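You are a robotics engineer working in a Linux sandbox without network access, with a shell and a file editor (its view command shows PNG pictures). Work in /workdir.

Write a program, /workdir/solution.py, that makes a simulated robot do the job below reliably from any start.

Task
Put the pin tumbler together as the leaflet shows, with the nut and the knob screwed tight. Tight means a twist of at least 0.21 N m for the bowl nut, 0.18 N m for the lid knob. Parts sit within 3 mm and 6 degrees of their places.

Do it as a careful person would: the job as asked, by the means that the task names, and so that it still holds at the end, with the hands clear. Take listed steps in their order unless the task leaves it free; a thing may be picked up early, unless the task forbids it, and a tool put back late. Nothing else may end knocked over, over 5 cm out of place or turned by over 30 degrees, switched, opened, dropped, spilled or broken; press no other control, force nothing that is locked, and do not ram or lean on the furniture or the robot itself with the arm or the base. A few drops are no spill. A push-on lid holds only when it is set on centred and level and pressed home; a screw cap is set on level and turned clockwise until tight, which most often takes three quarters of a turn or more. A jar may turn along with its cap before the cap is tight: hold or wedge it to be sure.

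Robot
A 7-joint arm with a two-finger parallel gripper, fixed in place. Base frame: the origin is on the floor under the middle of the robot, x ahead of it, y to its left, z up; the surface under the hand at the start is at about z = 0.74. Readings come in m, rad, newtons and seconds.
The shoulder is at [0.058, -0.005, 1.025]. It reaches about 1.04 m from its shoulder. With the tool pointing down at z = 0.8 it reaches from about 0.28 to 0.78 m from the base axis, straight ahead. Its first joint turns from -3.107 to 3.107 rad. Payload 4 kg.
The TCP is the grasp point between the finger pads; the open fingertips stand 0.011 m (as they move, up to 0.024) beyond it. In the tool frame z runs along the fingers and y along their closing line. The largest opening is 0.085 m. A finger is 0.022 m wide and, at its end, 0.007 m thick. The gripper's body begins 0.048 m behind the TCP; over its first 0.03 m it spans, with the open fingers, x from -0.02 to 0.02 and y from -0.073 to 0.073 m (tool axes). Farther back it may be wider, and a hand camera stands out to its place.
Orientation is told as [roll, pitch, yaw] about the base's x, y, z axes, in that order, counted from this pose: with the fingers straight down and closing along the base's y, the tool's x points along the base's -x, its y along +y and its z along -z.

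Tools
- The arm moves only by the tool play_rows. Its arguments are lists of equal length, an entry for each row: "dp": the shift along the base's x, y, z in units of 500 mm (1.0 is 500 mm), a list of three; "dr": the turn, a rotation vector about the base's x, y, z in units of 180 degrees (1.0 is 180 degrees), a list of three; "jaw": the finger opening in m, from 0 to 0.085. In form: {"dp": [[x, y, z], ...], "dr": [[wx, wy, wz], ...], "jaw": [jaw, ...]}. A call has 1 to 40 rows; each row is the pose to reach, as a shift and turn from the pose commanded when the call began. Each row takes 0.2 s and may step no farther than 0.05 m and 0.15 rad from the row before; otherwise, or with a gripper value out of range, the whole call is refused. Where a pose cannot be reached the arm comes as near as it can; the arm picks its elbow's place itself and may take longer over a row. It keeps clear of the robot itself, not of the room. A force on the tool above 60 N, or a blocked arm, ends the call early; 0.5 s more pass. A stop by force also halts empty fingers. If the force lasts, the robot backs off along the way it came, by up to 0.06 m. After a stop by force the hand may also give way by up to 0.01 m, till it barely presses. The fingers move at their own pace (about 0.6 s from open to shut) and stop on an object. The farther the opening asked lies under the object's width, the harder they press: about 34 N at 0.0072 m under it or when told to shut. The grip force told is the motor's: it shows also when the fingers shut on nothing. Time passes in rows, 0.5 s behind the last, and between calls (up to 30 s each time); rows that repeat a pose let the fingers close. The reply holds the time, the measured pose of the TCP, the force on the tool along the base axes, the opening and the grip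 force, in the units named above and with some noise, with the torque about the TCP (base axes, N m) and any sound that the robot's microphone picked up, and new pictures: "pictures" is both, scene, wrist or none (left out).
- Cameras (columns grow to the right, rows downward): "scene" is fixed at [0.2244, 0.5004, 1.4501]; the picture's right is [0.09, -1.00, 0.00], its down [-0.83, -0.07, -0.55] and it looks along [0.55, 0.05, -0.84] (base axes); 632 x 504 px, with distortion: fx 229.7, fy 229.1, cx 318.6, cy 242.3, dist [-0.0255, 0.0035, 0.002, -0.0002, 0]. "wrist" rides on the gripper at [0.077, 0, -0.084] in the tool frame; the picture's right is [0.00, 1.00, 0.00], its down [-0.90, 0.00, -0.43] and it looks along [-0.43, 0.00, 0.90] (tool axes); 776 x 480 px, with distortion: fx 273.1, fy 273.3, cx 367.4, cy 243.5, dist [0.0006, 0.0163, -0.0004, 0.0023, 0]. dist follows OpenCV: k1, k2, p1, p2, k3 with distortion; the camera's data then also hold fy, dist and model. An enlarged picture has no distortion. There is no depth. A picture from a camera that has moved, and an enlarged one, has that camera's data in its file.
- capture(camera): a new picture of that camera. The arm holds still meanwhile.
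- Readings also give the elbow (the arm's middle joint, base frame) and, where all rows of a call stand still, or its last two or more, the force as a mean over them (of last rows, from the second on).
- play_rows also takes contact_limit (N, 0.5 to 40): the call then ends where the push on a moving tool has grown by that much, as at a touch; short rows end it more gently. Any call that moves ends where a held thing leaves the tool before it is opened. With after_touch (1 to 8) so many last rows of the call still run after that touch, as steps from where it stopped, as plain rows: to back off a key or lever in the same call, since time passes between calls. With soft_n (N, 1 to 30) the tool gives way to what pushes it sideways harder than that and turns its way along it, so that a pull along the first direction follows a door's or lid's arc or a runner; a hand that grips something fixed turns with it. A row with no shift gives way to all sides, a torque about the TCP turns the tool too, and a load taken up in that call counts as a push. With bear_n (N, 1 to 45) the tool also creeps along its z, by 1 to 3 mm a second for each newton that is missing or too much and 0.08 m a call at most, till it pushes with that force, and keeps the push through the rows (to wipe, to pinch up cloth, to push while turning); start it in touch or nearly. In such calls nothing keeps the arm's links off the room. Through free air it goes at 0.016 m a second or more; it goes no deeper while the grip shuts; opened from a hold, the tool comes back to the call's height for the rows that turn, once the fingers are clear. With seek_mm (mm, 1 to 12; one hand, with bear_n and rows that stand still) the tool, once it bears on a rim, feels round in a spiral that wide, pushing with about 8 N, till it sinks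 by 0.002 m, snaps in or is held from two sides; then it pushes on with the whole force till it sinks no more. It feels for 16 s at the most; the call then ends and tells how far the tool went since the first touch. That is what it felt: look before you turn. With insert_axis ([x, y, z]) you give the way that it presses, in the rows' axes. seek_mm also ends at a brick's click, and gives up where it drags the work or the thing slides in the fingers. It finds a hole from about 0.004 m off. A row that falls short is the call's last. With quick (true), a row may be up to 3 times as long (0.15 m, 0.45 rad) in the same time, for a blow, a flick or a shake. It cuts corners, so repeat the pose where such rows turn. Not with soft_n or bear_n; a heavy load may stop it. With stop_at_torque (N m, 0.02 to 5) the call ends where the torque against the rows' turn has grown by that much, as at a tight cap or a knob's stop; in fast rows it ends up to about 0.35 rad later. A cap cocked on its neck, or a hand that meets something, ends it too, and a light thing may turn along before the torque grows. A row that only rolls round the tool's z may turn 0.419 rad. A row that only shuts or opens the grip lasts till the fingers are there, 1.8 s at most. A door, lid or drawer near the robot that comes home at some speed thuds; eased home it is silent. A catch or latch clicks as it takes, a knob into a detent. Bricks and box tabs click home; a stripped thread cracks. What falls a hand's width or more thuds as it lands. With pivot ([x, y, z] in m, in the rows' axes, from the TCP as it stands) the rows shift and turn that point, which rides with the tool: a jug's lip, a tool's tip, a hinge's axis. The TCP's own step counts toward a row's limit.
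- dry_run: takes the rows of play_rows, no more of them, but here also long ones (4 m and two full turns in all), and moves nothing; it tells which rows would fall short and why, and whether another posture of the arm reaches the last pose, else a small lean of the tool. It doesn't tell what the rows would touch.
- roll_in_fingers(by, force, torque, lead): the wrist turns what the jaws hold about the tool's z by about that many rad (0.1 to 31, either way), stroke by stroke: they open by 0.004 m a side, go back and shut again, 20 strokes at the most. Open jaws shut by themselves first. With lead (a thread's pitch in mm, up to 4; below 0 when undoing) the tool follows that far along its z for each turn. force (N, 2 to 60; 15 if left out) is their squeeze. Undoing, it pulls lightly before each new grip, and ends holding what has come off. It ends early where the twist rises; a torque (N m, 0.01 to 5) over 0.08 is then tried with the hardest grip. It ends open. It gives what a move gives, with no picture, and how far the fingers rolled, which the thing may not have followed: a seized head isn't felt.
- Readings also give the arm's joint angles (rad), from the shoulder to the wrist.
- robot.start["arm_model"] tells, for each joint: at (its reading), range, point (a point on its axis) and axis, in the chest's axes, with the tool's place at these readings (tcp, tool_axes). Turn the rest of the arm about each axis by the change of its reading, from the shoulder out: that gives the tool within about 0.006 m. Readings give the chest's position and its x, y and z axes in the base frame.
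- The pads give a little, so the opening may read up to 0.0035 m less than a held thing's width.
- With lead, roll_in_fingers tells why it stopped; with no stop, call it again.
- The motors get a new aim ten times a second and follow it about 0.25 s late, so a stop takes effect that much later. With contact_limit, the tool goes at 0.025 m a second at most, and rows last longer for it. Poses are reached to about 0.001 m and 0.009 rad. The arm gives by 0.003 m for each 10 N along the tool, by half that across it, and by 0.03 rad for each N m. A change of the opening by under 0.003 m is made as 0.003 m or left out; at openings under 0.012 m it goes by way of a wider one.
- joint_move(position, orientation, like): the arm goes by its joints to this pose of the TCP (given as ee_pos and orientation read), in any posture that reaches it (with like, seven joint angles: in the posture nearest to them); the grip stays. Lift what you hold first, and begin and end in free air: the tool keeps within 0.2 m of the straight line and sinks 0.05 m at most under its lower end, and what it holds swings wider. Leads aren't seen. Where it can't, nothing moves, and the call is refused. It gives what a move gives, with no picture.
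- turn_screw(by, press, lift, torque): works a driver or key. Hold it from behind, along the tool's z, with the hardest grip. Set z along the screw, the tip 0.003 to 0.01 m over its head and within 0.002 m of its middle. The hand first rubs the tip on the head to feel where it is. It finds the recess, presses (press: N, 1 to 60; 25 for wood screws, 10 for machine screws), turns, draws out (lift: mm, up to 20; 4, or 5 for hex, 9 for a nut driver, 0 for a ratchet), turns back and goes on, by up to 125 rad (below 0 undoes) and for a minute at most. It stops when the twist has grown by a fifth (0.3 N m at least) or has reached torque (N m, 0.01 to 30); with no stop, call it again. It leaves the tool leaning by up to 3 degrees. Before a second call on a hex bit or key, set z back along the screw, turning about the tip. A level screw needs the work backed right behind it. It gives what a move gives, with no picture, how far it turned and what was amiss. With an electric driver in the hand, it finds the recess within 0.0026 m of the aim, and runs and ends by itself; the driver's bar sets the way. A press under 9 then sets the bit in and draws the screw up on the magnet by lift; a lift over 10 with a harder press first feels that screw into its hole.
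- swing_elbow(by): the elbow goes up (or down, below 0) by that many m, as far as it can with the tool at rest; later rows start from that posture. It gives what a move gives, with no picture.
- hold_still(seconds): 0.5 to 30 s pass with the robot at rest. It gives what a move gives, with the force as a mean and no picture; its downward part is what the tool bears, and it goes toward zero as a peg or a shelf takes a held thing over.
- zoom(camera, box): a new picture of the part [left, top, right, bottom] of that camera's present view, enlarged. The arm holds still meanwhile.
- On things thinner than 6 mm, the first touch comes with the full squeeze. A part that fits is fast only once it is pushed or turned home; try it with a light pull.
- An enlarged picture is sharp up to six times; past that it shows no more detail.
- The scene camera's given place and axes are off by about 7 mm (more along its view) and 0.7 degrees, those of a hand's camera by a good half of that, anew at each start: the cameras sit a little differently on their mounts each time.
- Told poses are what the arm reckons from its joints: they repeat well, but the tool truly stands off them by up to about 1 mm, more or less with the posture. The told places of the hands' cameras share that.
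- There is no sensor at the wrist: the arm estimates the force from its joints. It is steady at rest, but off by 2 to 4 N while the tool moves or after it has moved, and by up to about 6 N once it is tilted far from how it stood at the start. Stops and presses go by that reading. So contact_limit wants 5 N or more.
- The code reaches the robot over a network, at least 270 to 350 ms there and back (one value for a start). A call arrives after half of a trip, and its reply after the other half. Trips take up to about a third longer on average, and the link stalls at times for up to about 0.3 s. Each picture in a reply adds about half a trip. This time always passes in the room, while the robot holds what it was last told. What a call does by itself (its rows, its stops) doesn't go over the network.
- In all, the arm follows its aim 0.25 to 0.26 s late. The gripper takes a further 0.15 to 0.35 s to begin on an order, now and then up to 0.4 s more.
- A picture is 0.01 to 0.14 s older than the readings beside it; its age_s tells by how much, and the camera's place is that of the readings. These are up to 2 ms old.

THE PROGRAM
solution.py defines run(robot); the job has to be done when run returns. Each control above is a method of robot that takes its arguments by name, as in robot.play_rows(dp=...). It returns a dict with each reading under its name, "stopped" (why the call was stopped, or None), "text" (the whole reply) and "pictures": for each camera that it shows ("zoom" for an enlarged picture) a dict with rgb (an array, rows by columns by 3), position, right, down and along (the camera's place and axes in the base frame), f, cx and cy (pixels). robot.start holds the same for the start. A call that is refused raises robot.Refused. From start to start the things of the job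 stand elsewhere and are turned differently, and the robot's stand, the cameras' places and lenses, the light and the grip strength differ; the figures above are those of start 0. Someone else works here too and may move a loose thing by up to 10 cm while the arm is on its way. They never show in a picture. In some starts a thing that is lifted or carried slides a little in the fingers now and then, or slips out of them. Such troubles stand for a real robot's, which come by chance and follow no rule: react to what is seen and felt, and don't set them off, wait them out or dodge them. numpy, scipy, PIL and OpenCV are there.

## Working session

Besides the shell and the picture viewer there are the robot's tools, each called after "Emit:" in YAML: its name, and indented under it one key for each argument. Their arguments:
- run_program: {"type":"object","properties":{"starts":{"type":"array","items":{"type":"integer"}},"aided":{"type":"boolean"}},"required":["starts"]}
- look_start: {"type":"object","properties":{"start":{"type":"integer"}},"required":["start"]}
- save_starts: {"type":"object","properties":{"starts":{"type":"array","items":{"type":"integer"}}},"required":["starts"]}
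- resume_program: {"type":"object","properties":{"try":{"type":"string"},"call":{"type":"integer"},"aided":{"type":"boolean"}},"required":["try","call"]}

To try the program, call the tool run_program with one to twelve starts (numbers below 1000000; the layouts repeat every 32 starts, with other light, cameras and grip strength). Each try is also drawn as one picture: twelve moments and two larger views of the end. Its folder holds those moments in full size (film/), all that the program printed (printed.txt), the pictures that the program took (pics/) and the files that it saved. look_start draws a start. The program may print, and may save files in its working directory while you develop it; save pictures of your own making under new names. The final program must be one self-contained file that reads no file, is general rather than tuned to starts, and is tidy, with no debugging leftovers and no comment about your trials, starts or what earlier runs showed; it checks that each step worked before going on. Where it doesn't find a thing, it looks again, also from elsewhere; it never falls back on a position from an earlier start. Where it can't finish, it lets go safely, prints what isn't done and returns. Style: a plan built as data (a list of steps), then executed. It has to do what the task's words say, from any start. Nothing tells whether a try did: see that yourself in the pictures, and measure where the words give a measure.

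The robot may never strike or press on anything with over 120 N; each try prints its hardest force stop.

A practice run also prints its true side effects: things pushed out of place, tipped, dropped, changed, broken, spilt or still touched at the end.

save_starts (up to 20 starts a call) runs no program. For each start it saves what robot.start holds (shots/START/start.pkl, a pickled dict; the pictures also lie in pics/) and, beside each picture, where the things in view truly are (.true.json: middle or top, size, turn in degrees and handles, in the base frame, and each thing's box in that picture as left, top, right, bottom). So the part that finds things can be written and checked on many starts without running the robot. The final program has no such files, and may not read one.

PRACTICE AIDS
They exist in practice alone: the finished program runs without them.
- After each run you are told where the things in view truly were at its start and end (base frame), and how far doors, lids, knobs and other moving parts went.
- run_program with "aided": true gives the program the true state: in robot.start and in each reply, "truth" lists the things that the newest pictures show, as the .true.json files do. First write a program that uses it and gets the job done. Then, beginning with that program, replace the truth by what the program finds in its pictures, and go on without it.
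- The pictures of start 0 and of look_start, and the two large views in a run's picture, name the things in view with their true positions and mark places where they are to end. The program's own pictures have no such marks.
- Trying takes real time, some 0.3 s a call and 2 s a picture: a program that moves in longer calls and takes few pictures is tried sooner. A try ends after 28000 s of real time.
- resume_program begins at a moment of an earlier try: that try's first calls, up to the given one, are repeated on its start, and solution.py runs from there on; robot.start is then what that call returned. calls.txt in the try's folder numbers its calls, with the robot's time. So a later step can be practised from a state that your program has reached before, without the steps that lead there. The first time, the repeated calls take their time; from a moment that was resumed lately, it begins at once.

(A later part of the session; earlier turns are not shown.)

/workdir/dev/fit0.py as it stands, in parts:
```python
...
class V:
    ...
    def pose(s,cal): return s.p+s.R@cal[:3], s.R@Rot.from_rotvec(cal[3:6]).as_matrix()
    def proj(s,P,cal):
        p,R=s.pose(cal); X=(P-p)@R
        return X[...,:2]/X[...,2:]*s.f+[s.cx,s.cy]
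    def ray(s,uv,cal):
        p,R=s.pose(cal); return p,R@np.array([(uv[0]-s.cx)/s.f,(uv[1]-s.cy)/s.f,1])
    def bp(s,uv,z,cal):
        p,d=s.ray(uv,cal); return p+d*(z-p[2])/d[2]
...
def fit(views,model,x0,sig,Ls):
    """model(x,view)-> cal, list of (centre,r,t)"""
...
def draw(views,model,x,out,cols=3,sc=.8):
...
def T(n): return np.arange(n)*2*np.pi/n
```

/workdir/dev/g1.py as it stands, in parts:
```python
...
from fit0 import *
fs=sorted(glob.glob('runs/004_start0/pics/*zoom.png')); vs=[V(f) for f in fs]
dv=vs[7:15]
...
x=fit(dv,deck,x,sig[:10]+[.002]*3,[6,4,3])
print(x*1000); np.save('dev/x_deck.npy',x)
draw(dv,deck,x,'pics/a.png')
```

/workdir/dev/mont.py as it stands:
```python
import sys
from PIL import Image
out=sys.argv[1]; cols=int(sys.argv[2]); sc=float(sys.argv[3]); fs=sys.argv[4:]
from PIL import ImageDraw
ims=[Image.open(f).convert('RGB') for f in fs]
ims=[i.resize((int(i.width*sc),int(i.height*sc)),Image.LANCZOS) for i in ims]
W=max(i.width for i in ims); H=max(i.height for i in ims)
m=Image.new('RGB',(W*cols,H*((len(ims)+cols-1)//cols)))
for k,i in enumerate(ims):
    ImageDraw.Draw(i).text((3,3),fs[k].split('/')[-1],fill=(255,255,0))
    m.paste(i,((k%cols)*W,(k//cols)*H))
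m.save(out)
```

```bash
cd /workdir; cat > dev/g2.py <<'EOF'
import sys; sys.path.insert(0,'dev')
from fit0 import *
fs=sorted(glob.glob('runs/004_start0/pics/*zoom.png')); vs=[V(f) for f in fs]
xd=np.load('dev/x_deck.npy'); cal=xd[:6]
def facing(v,c,n,sign,lim=0.3):
    t=T(n); d=v.p[:2]-np.array(c[:2]); a=np.arctan2(d[1],d[0])
    return a+(0 if sign>0 else np.pi)+np.linspace(-np.pi/2+lim,np.pi/2-lim,n)
# base
bv=vs[:7]
def base(x,v):
    c=x[6:8]
    cs=[((*c,x[8]),x[9],T(60))]
    cs+=[((*(c+x[11]*np.array([np.cos(x[10]+k*np.pi/2),np.sin(x[10]+k*np.pi/2)])),x[12]),x[13],T(12)) for k in range(4)]
    cs+=[((*c,x[14]),x[15],T(60))]
    if v is vs[3]: cs+=[((*c,x[16]),x[17],facing(v,c,30,1,.6))]
    return x[:6],cs
x0=list(cal)+[.544,.375,.79,.077,0,.0594,.803,.003,.787,.080,.74,.086]
sig=[1e-6]*6+[.002]*4+[.01]+[.002]*7
x=fit(bv,base,x0,sig,[3,3,2,2]); print(x[6:]*1000)
draw(bv[:6],base,x,'pics/a.png',3,.9)
# rod profile
for v in (vs[12],vs[14]):
    p,R=v.pose(cal); d=p[:2]-xd[6:8]; d/=np.linalg.norm(d); e=np.array([-d[1],d[0],0])
    zz=np.arange(.90,.76,-.0001*2); ww=np.arange(-.02,.02,.0001*2)
    P=np.array([*xd[6:8],0])+zz[:,None,None]*np.array([0,0,1])+ww[None,:,None]*e
    uv=v.proj(P,cal).astype(np.float32)
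    im=cv2.remap(v.rgb,uv[...,0],uv[...,1],cv2.INTER_CUBIC)
    im=cv2.resize(im,None,fx=2,fy=2)
    for z in range(770,901,10): 
        y=int((.9-z/1000)*1e4); cv2.line(im,(0,y),(100,y),(255,255,0)); cv2.putText(im,str(z),(0,y-2),0,.5,(255,255,0))
    Image.fromarray(im).save('pics/rod%d.png'%vs.index(v))
EOF
python3 dev/g2.py; python3 dev/mont.py pics/b.png 2 1 pics/rod12.png pics/rod14.png
```

```text
004_zoom.png 0.77 0.21 0.95 | 007_zoom.png 0.77 0.12 0.98 | 009_zoom.png 0.74 0.3 0.98 | 012_zoom.png 0.5 0.19 0.95 | 015_zoom.png 0.69 0.2 0.96 | 017_zoom.png 0.78 0.14 0.98 | 020_zoom.png 0.52 0.63 0.67 | 
[544.6333 374.0367 791.745   76.4337  -3.7275  59.1084 803.1092   2.9845 787.3107  79.5607 738.8303  85.4836]
```

View /workdir/pics/a.png

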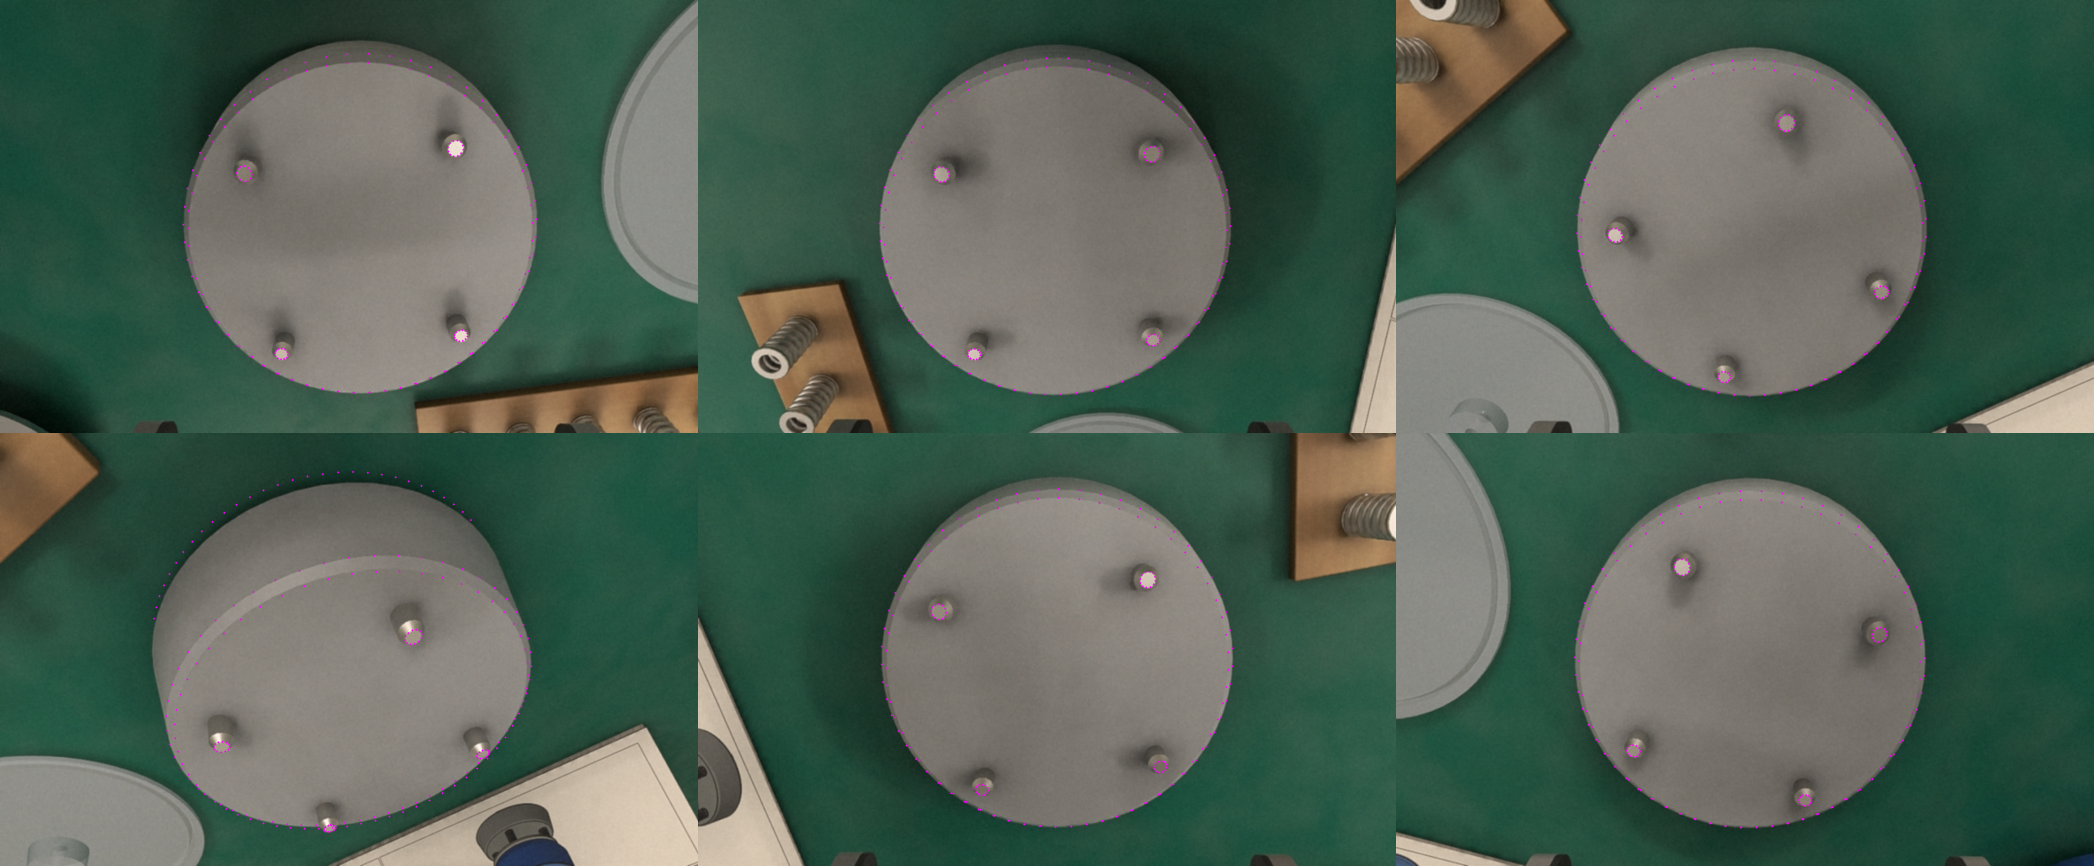

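View /workdir/pics/b.png

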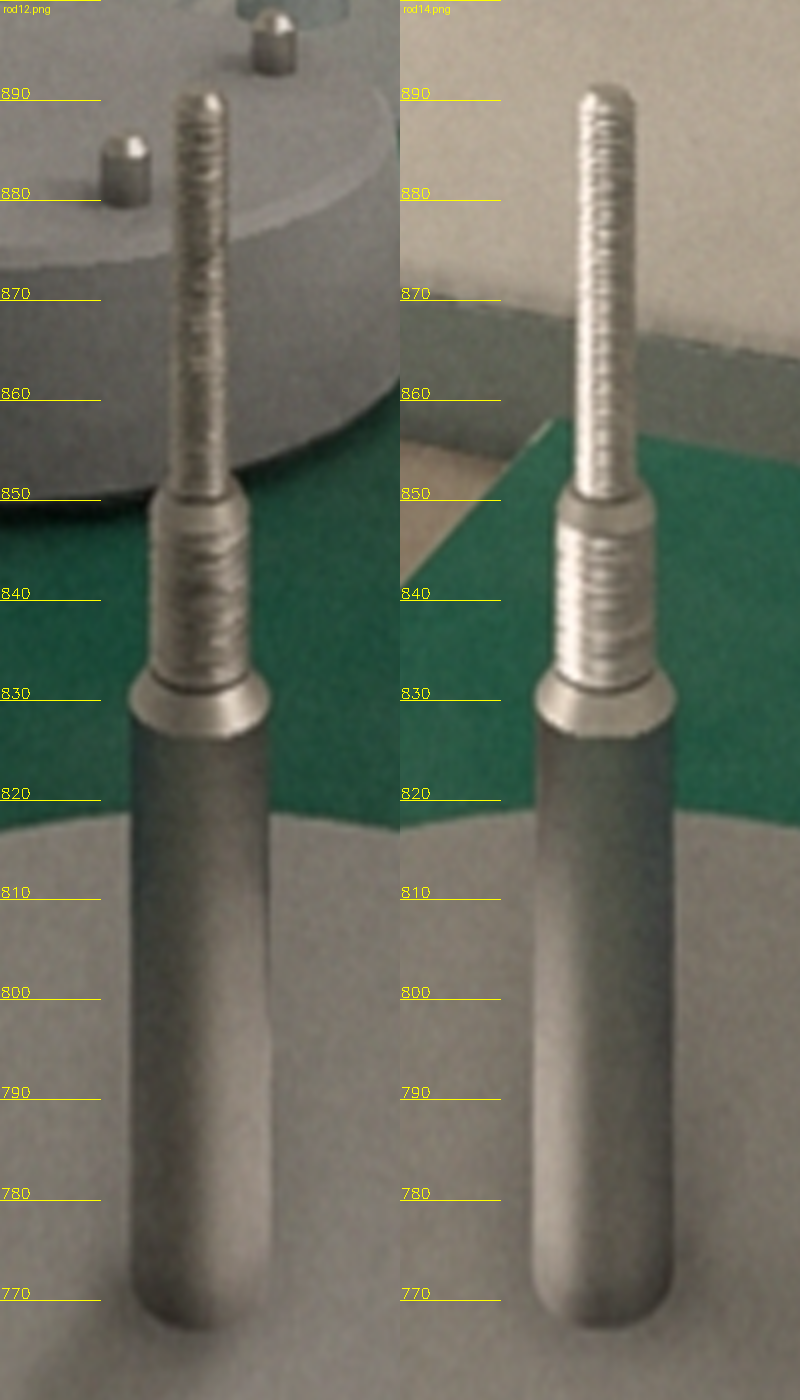

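```bash
cd /workdir; cat > dev/g3.py <<'EOF'
import sys; sys.path.insert(0,'dev')
from fit0 import *
fs=sorted(glob.glob('runs/004_start0/pics/*zoom.png')); vs=[V(f) for f in fs]
xd=np.load('dev/x_deck.npy'); cal=xd[:6]
def prof(v,c,zr,w,res,name):
    p,R=v.pose(cal); d=p[:2]-np.array(c); d/=np.linalg.norm(d); e=np.array([-d[1],d[0],0])
    zz=np.arange(zr[1],zr[0],-res); ww=np.arange(-w,w,res)
    P=np.array([*c,0])+zz[:,None,None]*np.array([0,0,1])+ww[None,:,None]*e
    uv=v.proj(P,cal).astype(np.float32)
    im=cv2.remap(v.rgb,uv[...,0],uv[...,1],cv2.INTER_CUBIC)
    for z in range(int(zr[0]*100)*10,int(zr[1]*1000),10): 
        y=int((zr[1]-z/1000)/res); cv2.line(im,(0,y),(40,y),(255,255,0)); cv2.putText(im,str(z),(0,y-2),0,.5,(255,255,0))
    Image.fromarray(im).save(name)
def generic(views,c,circles,Ls,name):
    def m(x,v):
        cs=[]
        for i,cc in enumerate(circles):
            t=T(48)
            if len(cc)>2:
                if views.index(v) not in cc[3]: continue
                d=v.p[:2]-x[:2]; a=np.arctan2(d[1],d[0]); t=a+(0 if cc[2]>0 else np.pi)+np.linspace(-1,1,24)
            cs.append(((x[0],x[1],x[2+2*i]),x[3+2*i],t))
        return cal,cs
    x0=list(c)+[k for cc in circles for k in cc[:2]]
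    x=fit(views,m,x0,[.003]*len(x0),Ls); print(name,x[:2]*1000,(x[2:]*1000).reshape(-1,2).round(2).tolist())
    draw(views,m,x,'pics/%s.png'%name,len(views) if len(views)<4 else 2,.9)
    return x
generic(vs[15:19],[.424,.661],[(.824,.085),(.824,.082),(.800,.015),(.800,.0075)],[4,3,2,2],'bowl')
generic(vs[19:22],[.705,.235],[(.747,.087),(.762,.016),(.762,.0035)],[5,3,2,2],'lid')
generic(vs[22:25],[.757,.022],[(.760,.004)],[10,5,3,2],'knob')
generic(vs[25:28],[.592,.122],[(.759,.016),(.759,.006)],[6,4,3,2],'washer')
generic(vs[25:28],[.640,.077],[(.759,.016),(.759,.006)],[6,4,3,2],'nut')
generic(vs[28:30],[.529,.179],[(.786,.0095),(.786,.006)],[6,4,3,2],'spring')
prof(vs[18],[.424,.661],(.70,.87),.1,.0002,'pics/p1.png')
prof(vs[21],[.705,.235],(.72,.78),.03,.0001,'pics/p2.png')
prof(vs[24],[.757,.022],(.72,.78),.03,.0001,'pics/p3.png')
prof(vs[3],[.5446,.374],(.68,.85),.1,.0002,'pics/p4.png')
EOF
python3 dev/g3.py; python3 dev/mont.py pics/a.png 1 0.9 pics/lid.png pics/knob.png pics/washer.png pics/nut.png;  python3 dev/mont.py pics/b.png 2 1 pics/p1.png pics/p4.png pics/p2.png pics/p3.png
```

```text
048_zoom.png 0.88 0.25 1.0 | 050_zoom.png 0.61 0.55 0.82 | 053_zoom.png 0.86 0.1 1.0 | 055_zoom.png 0.69 0.52 0.84 | 
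bowl [424.6932 660.4149] [[824.0, 84.59], [823.99, 80.99], [801.99, 14.97], [802.02, 7.31]]
059_zoom.png 0.78 0.13 0.99 | 062_zoom.png 0.78 0.14 1.0 | 064_zoom.png 0.75 0.11 0.98 | 
lid [705.203  234.2448] [[749.34, 86.51], [762.2, 15.93], [762.22, 3.72]]
067_zoom.png 0.29 0.4 0.79 | 069_zoom.png 0.52 0.22 0.92 | 072_zoom.png 0.25 0.53 0.75 | 
knob [757.0449  21.1129] [[759.75, 3.6]]
075_zoom.png 0.41 0.56 0.74 | 077_zoom.png 0.82 0.1 1.0 | 080_zoom.png 0.78 0.15 0.97 | 
washer [592.1493 120.6246] [[758.71, 15.89], [758.42, 5.38]]
075_zoom.png 0.73 0.51 0.81 | 077_zoom.png 0.64 0.34 1.0 | 080_zoom.png 0.64 0.41 0.9 | 
nut [639.5317  76.3107] [[759.0, 15.2], [759.06, 5.95]]
082_zoom.png 0.81 0.15 1.0 | 085_zoom.png 0.51 0.49 0.76 | 
spring [529.3976 178.1216] [[785.41, 9.09], [785.74, 5.66]]
```

View /workdir/pics/b.png

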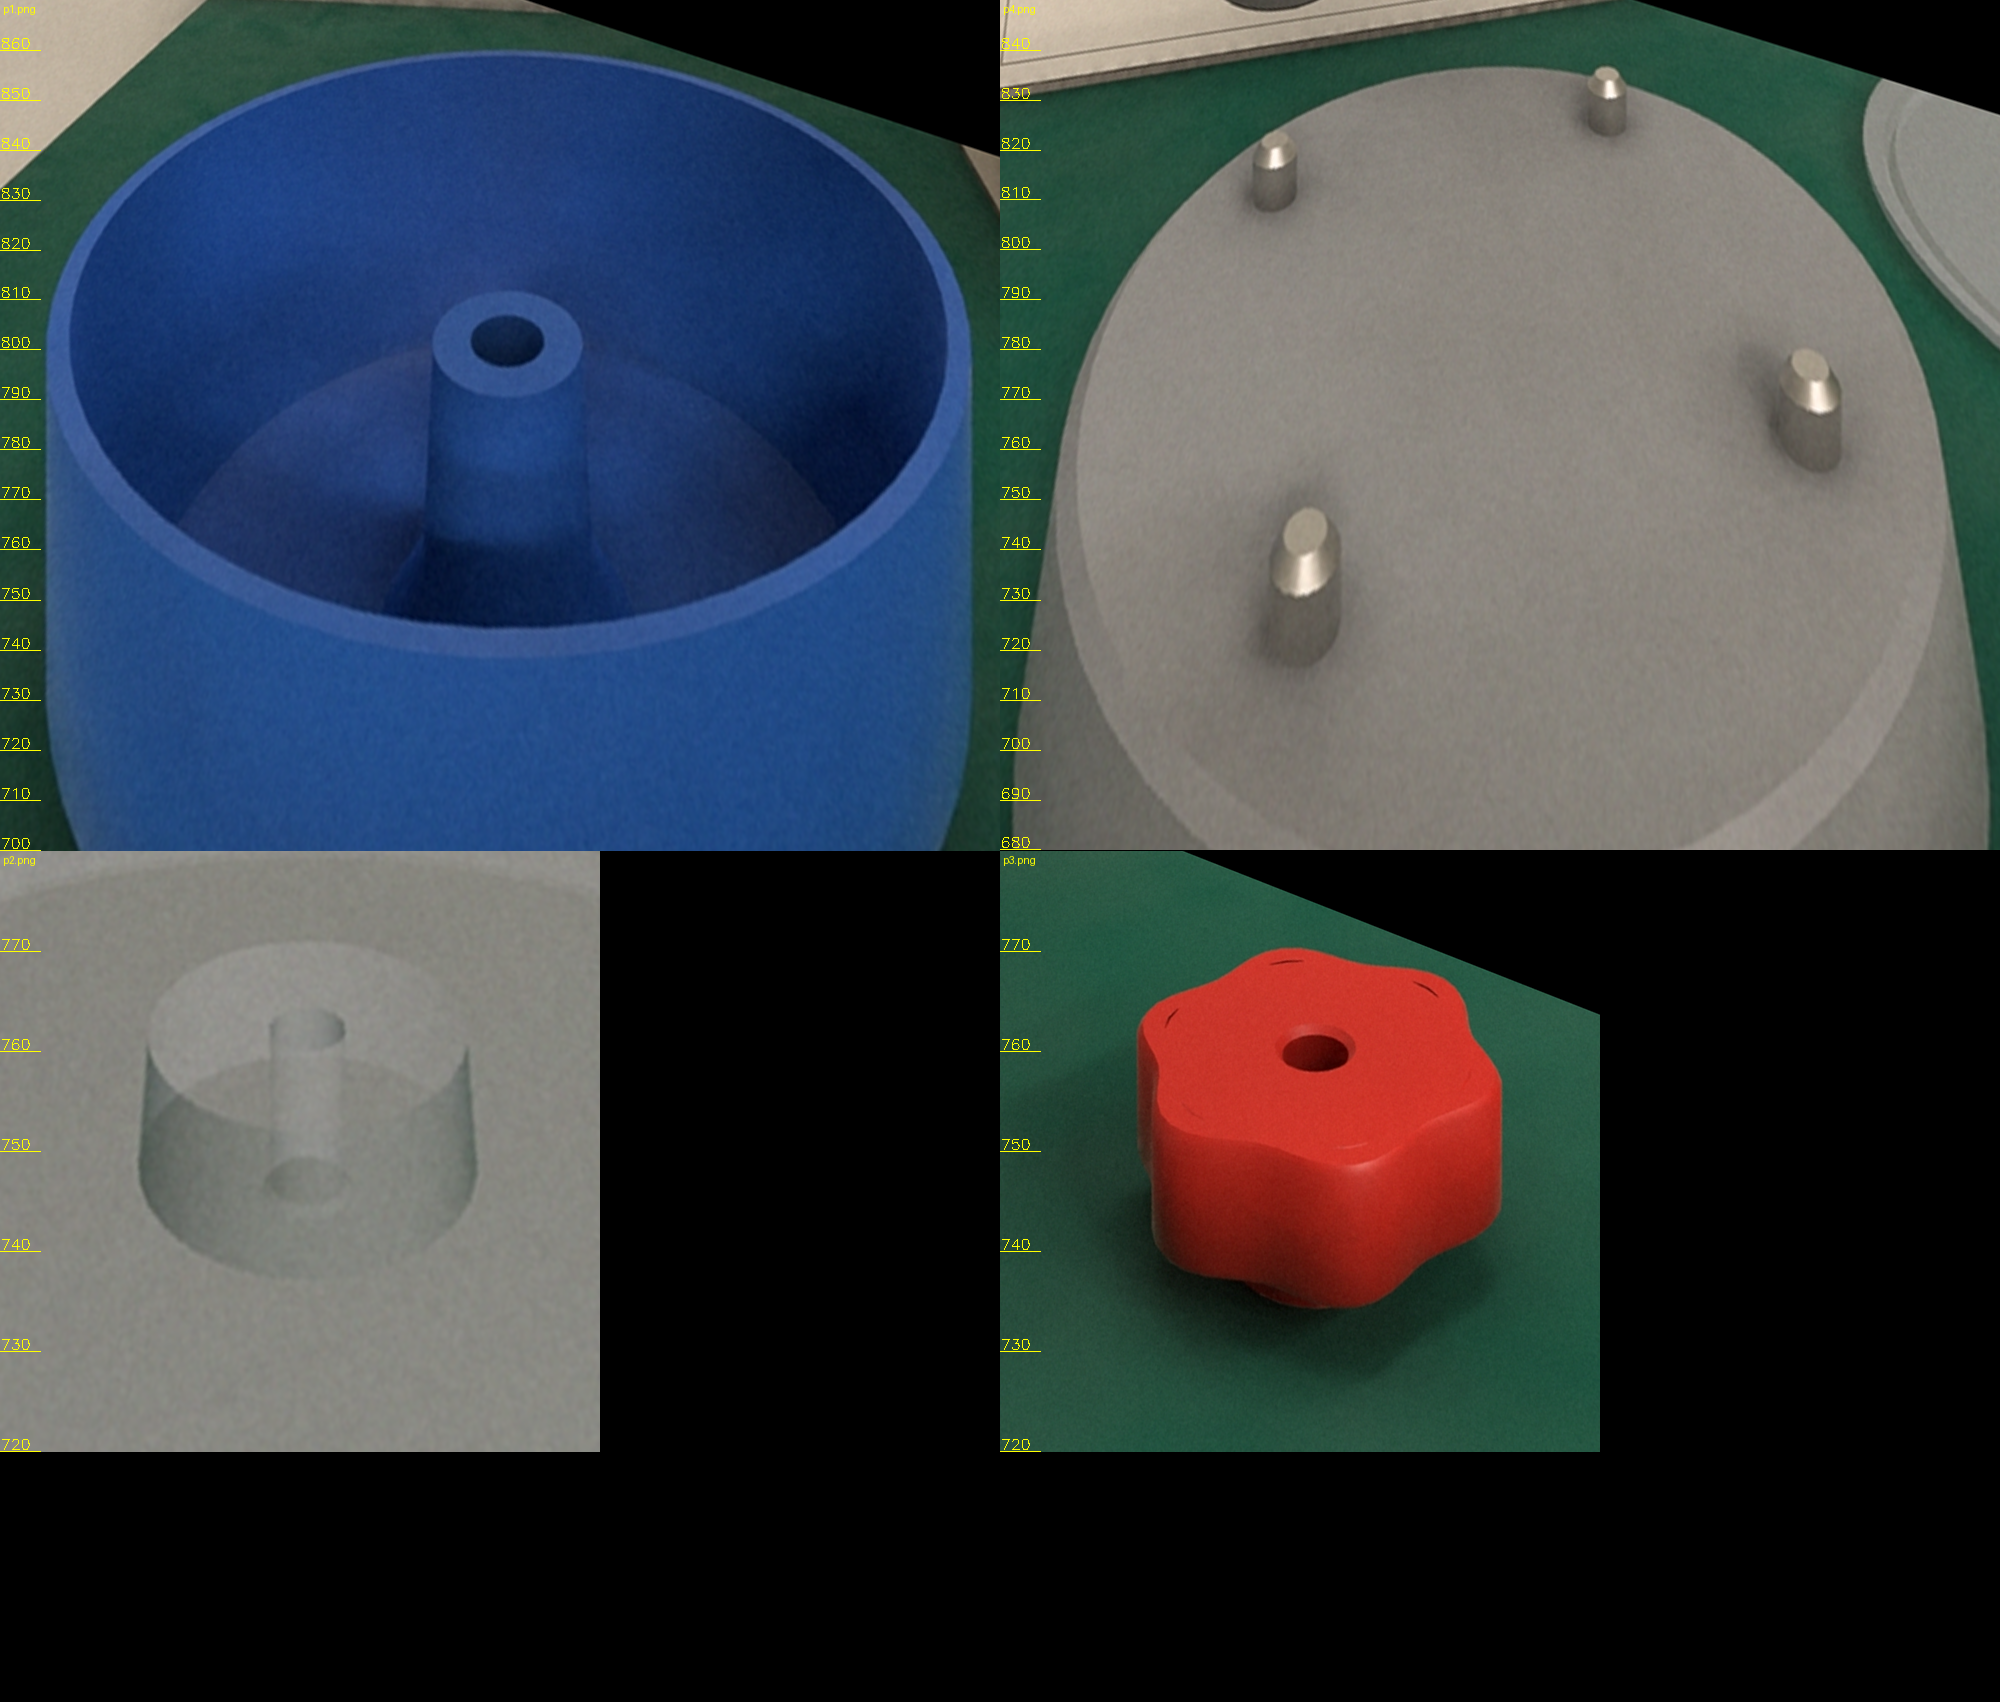

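```bash
cd /workdir; cat > dev/g4.py <<'EOF'
import sys; sys.path.insert(0,'dev')
from fit0 import *
fs=sorted(glob.glob('runs/004_start0/pics/*zoom.png')); vs=[V(f) for f in fs]
def proj(s,P,cal):
    p,R=s.pose(cal); X=(P-p)@R
    return X[...,:2]/X[...,2:]*s.f*(1+cal[6])*[1,1+cal[7]]+[s.cx,s.cy]
V.proj=proj
dv=vs[7:15]; bv=vs[:7]; wv=vs[15:19]
def m(x,v):
    if v in dv:
        c=x[8:11]; cs=[(c,x[12],T(90))]
        cs+=[(c+x[13]*np.array([np.cos(x[11]+k*np.pi/2),np.sin(x[11]+k*np.pi/2),0]),.0049,T(16)) for k in range(4)]
    elif v in bv:
        c=x[14:16]
        cs=[((*(c+x[13]*np.array([np.cos(x[17]+k*np.pi/2),np.sin(x[17]+k*np.pi/2)])),x[16]),.003,T(12)) for k in range(4)]
        cs+=[((*c,x[18]),x[19],T(60)),((*c,x[20]),x[21],T(60))]
    else:
        c=x[22:24]; cs=[((*c,x[24]),x[25],T(60)),((*c,x[24]),x[26],T(60)),((*c,x[27]),x[28],T(30)),((*c,x[27]),x[29],T(30))]
    return x[:8],cs
xd=np.load('dev/x_deck.npy')
x0=list(xd[:6])+[0,0]+list(xd[6:12])+[.5446,.374,.803,0,.7873,.07956,.7917,.0764]+[.4247,.6604,.824,.0846,.081,.802,.015,.0073]
sig=[.005]*30
x=fit(dv+bv+wv,m,x0,sig,[3,3,2,2]); print(x[:8]*1000); print(x[8:14]*1000); print(x[14:22]*1000); print(x[22:]*1000)
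cal=x[:8]; np.save('dev/cal0.npy',cal)
v=vs[22]
c=np.array([.75704,.0211,.760])
g=np.arange(-.022,.022,.00005); P=c+g[None,:,None]*np.array([1,0,0])+g[::-1][:,None,None]*np.array([0,1,0])
uv=v.proj(P,cal).astype(np.float32); im=cv2.remap(v.rgb,uv[...,0],uv[...,1],cv2.INTER_CUBIC)
for r in (15,16,17,18): cv2.circle(im,(440,440),r*20,(255,255,0))
Image.fromarray(im).save('pics/a.png')
v=V('runs/003_start0/pics/007_zoom.png')
a=v.bp((221,457),.742,cal); b=v.bp((653,436),.742,cal); print(a,b,np.linalg.norm(a-b))
o,d=v.ray((193,115),cal); e=(b-a)/np.linalg.norm(b-a); print(o+d*((a-o)@e)/(d@e))
EOF
python3 dev/g4.py
```

```text
025_zoom.png 0.9 0.1 1.0 | 028_zoom.png 0.86 0.06 1.0 | 030_zoom.png 0.86 0.13 1.0 | 033_zoom.png 0.87 0.21 1.0 | 035_zoom.png 0.85 0.12 1.0 | 038_zoom.png 0.89 0.09 1.0 | 041_zoom.png 0.92 0.06 1.0 | 044_zoom.png 0.83 0.23 0.96 | 004_zoom.png 0.78 0.23 0.95 | 007_zoom.png 0.77 0.11 0.98 | 009_zoom.png 0.71 0.35 0.97 | 012_zoom.png 0.52 0.27 0.94 | 015_zoom.png 0.74 0.21 0.94 | 017_zoom.png 0.79 0.18 0.96 | 020_zoom.png 0.6 0.68 0.66 | 048_zoom.png 0.82 0.42 0.98 | 050_zoom.png 0.79 0.41 1.0 | 053_zoom.png 0.84 0.11 1.0 | 055_zoom.png 0.7 0.52 0.9 | 
[-2.6228 -5.2676  2.3781  1.6033 -0.243  -4.7149 -1.2905 -0.1477]
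[260.2186 454.4432 772.53   609.8818  75.1138  59.4314]
[544.638  374.0172 803.5589  -2.7785 787.6535  80.0043 792.3221  76.8242]
[424.7602 660.3825 824.4078  85.0252  81.3986 802.2916  15.0483   7.3227]
[0.5774 0.6047 0.742 ] [0.8702 0.3002 0.742 ] 0.42236182937198186
[0.6891 0.712  1.0029]
```

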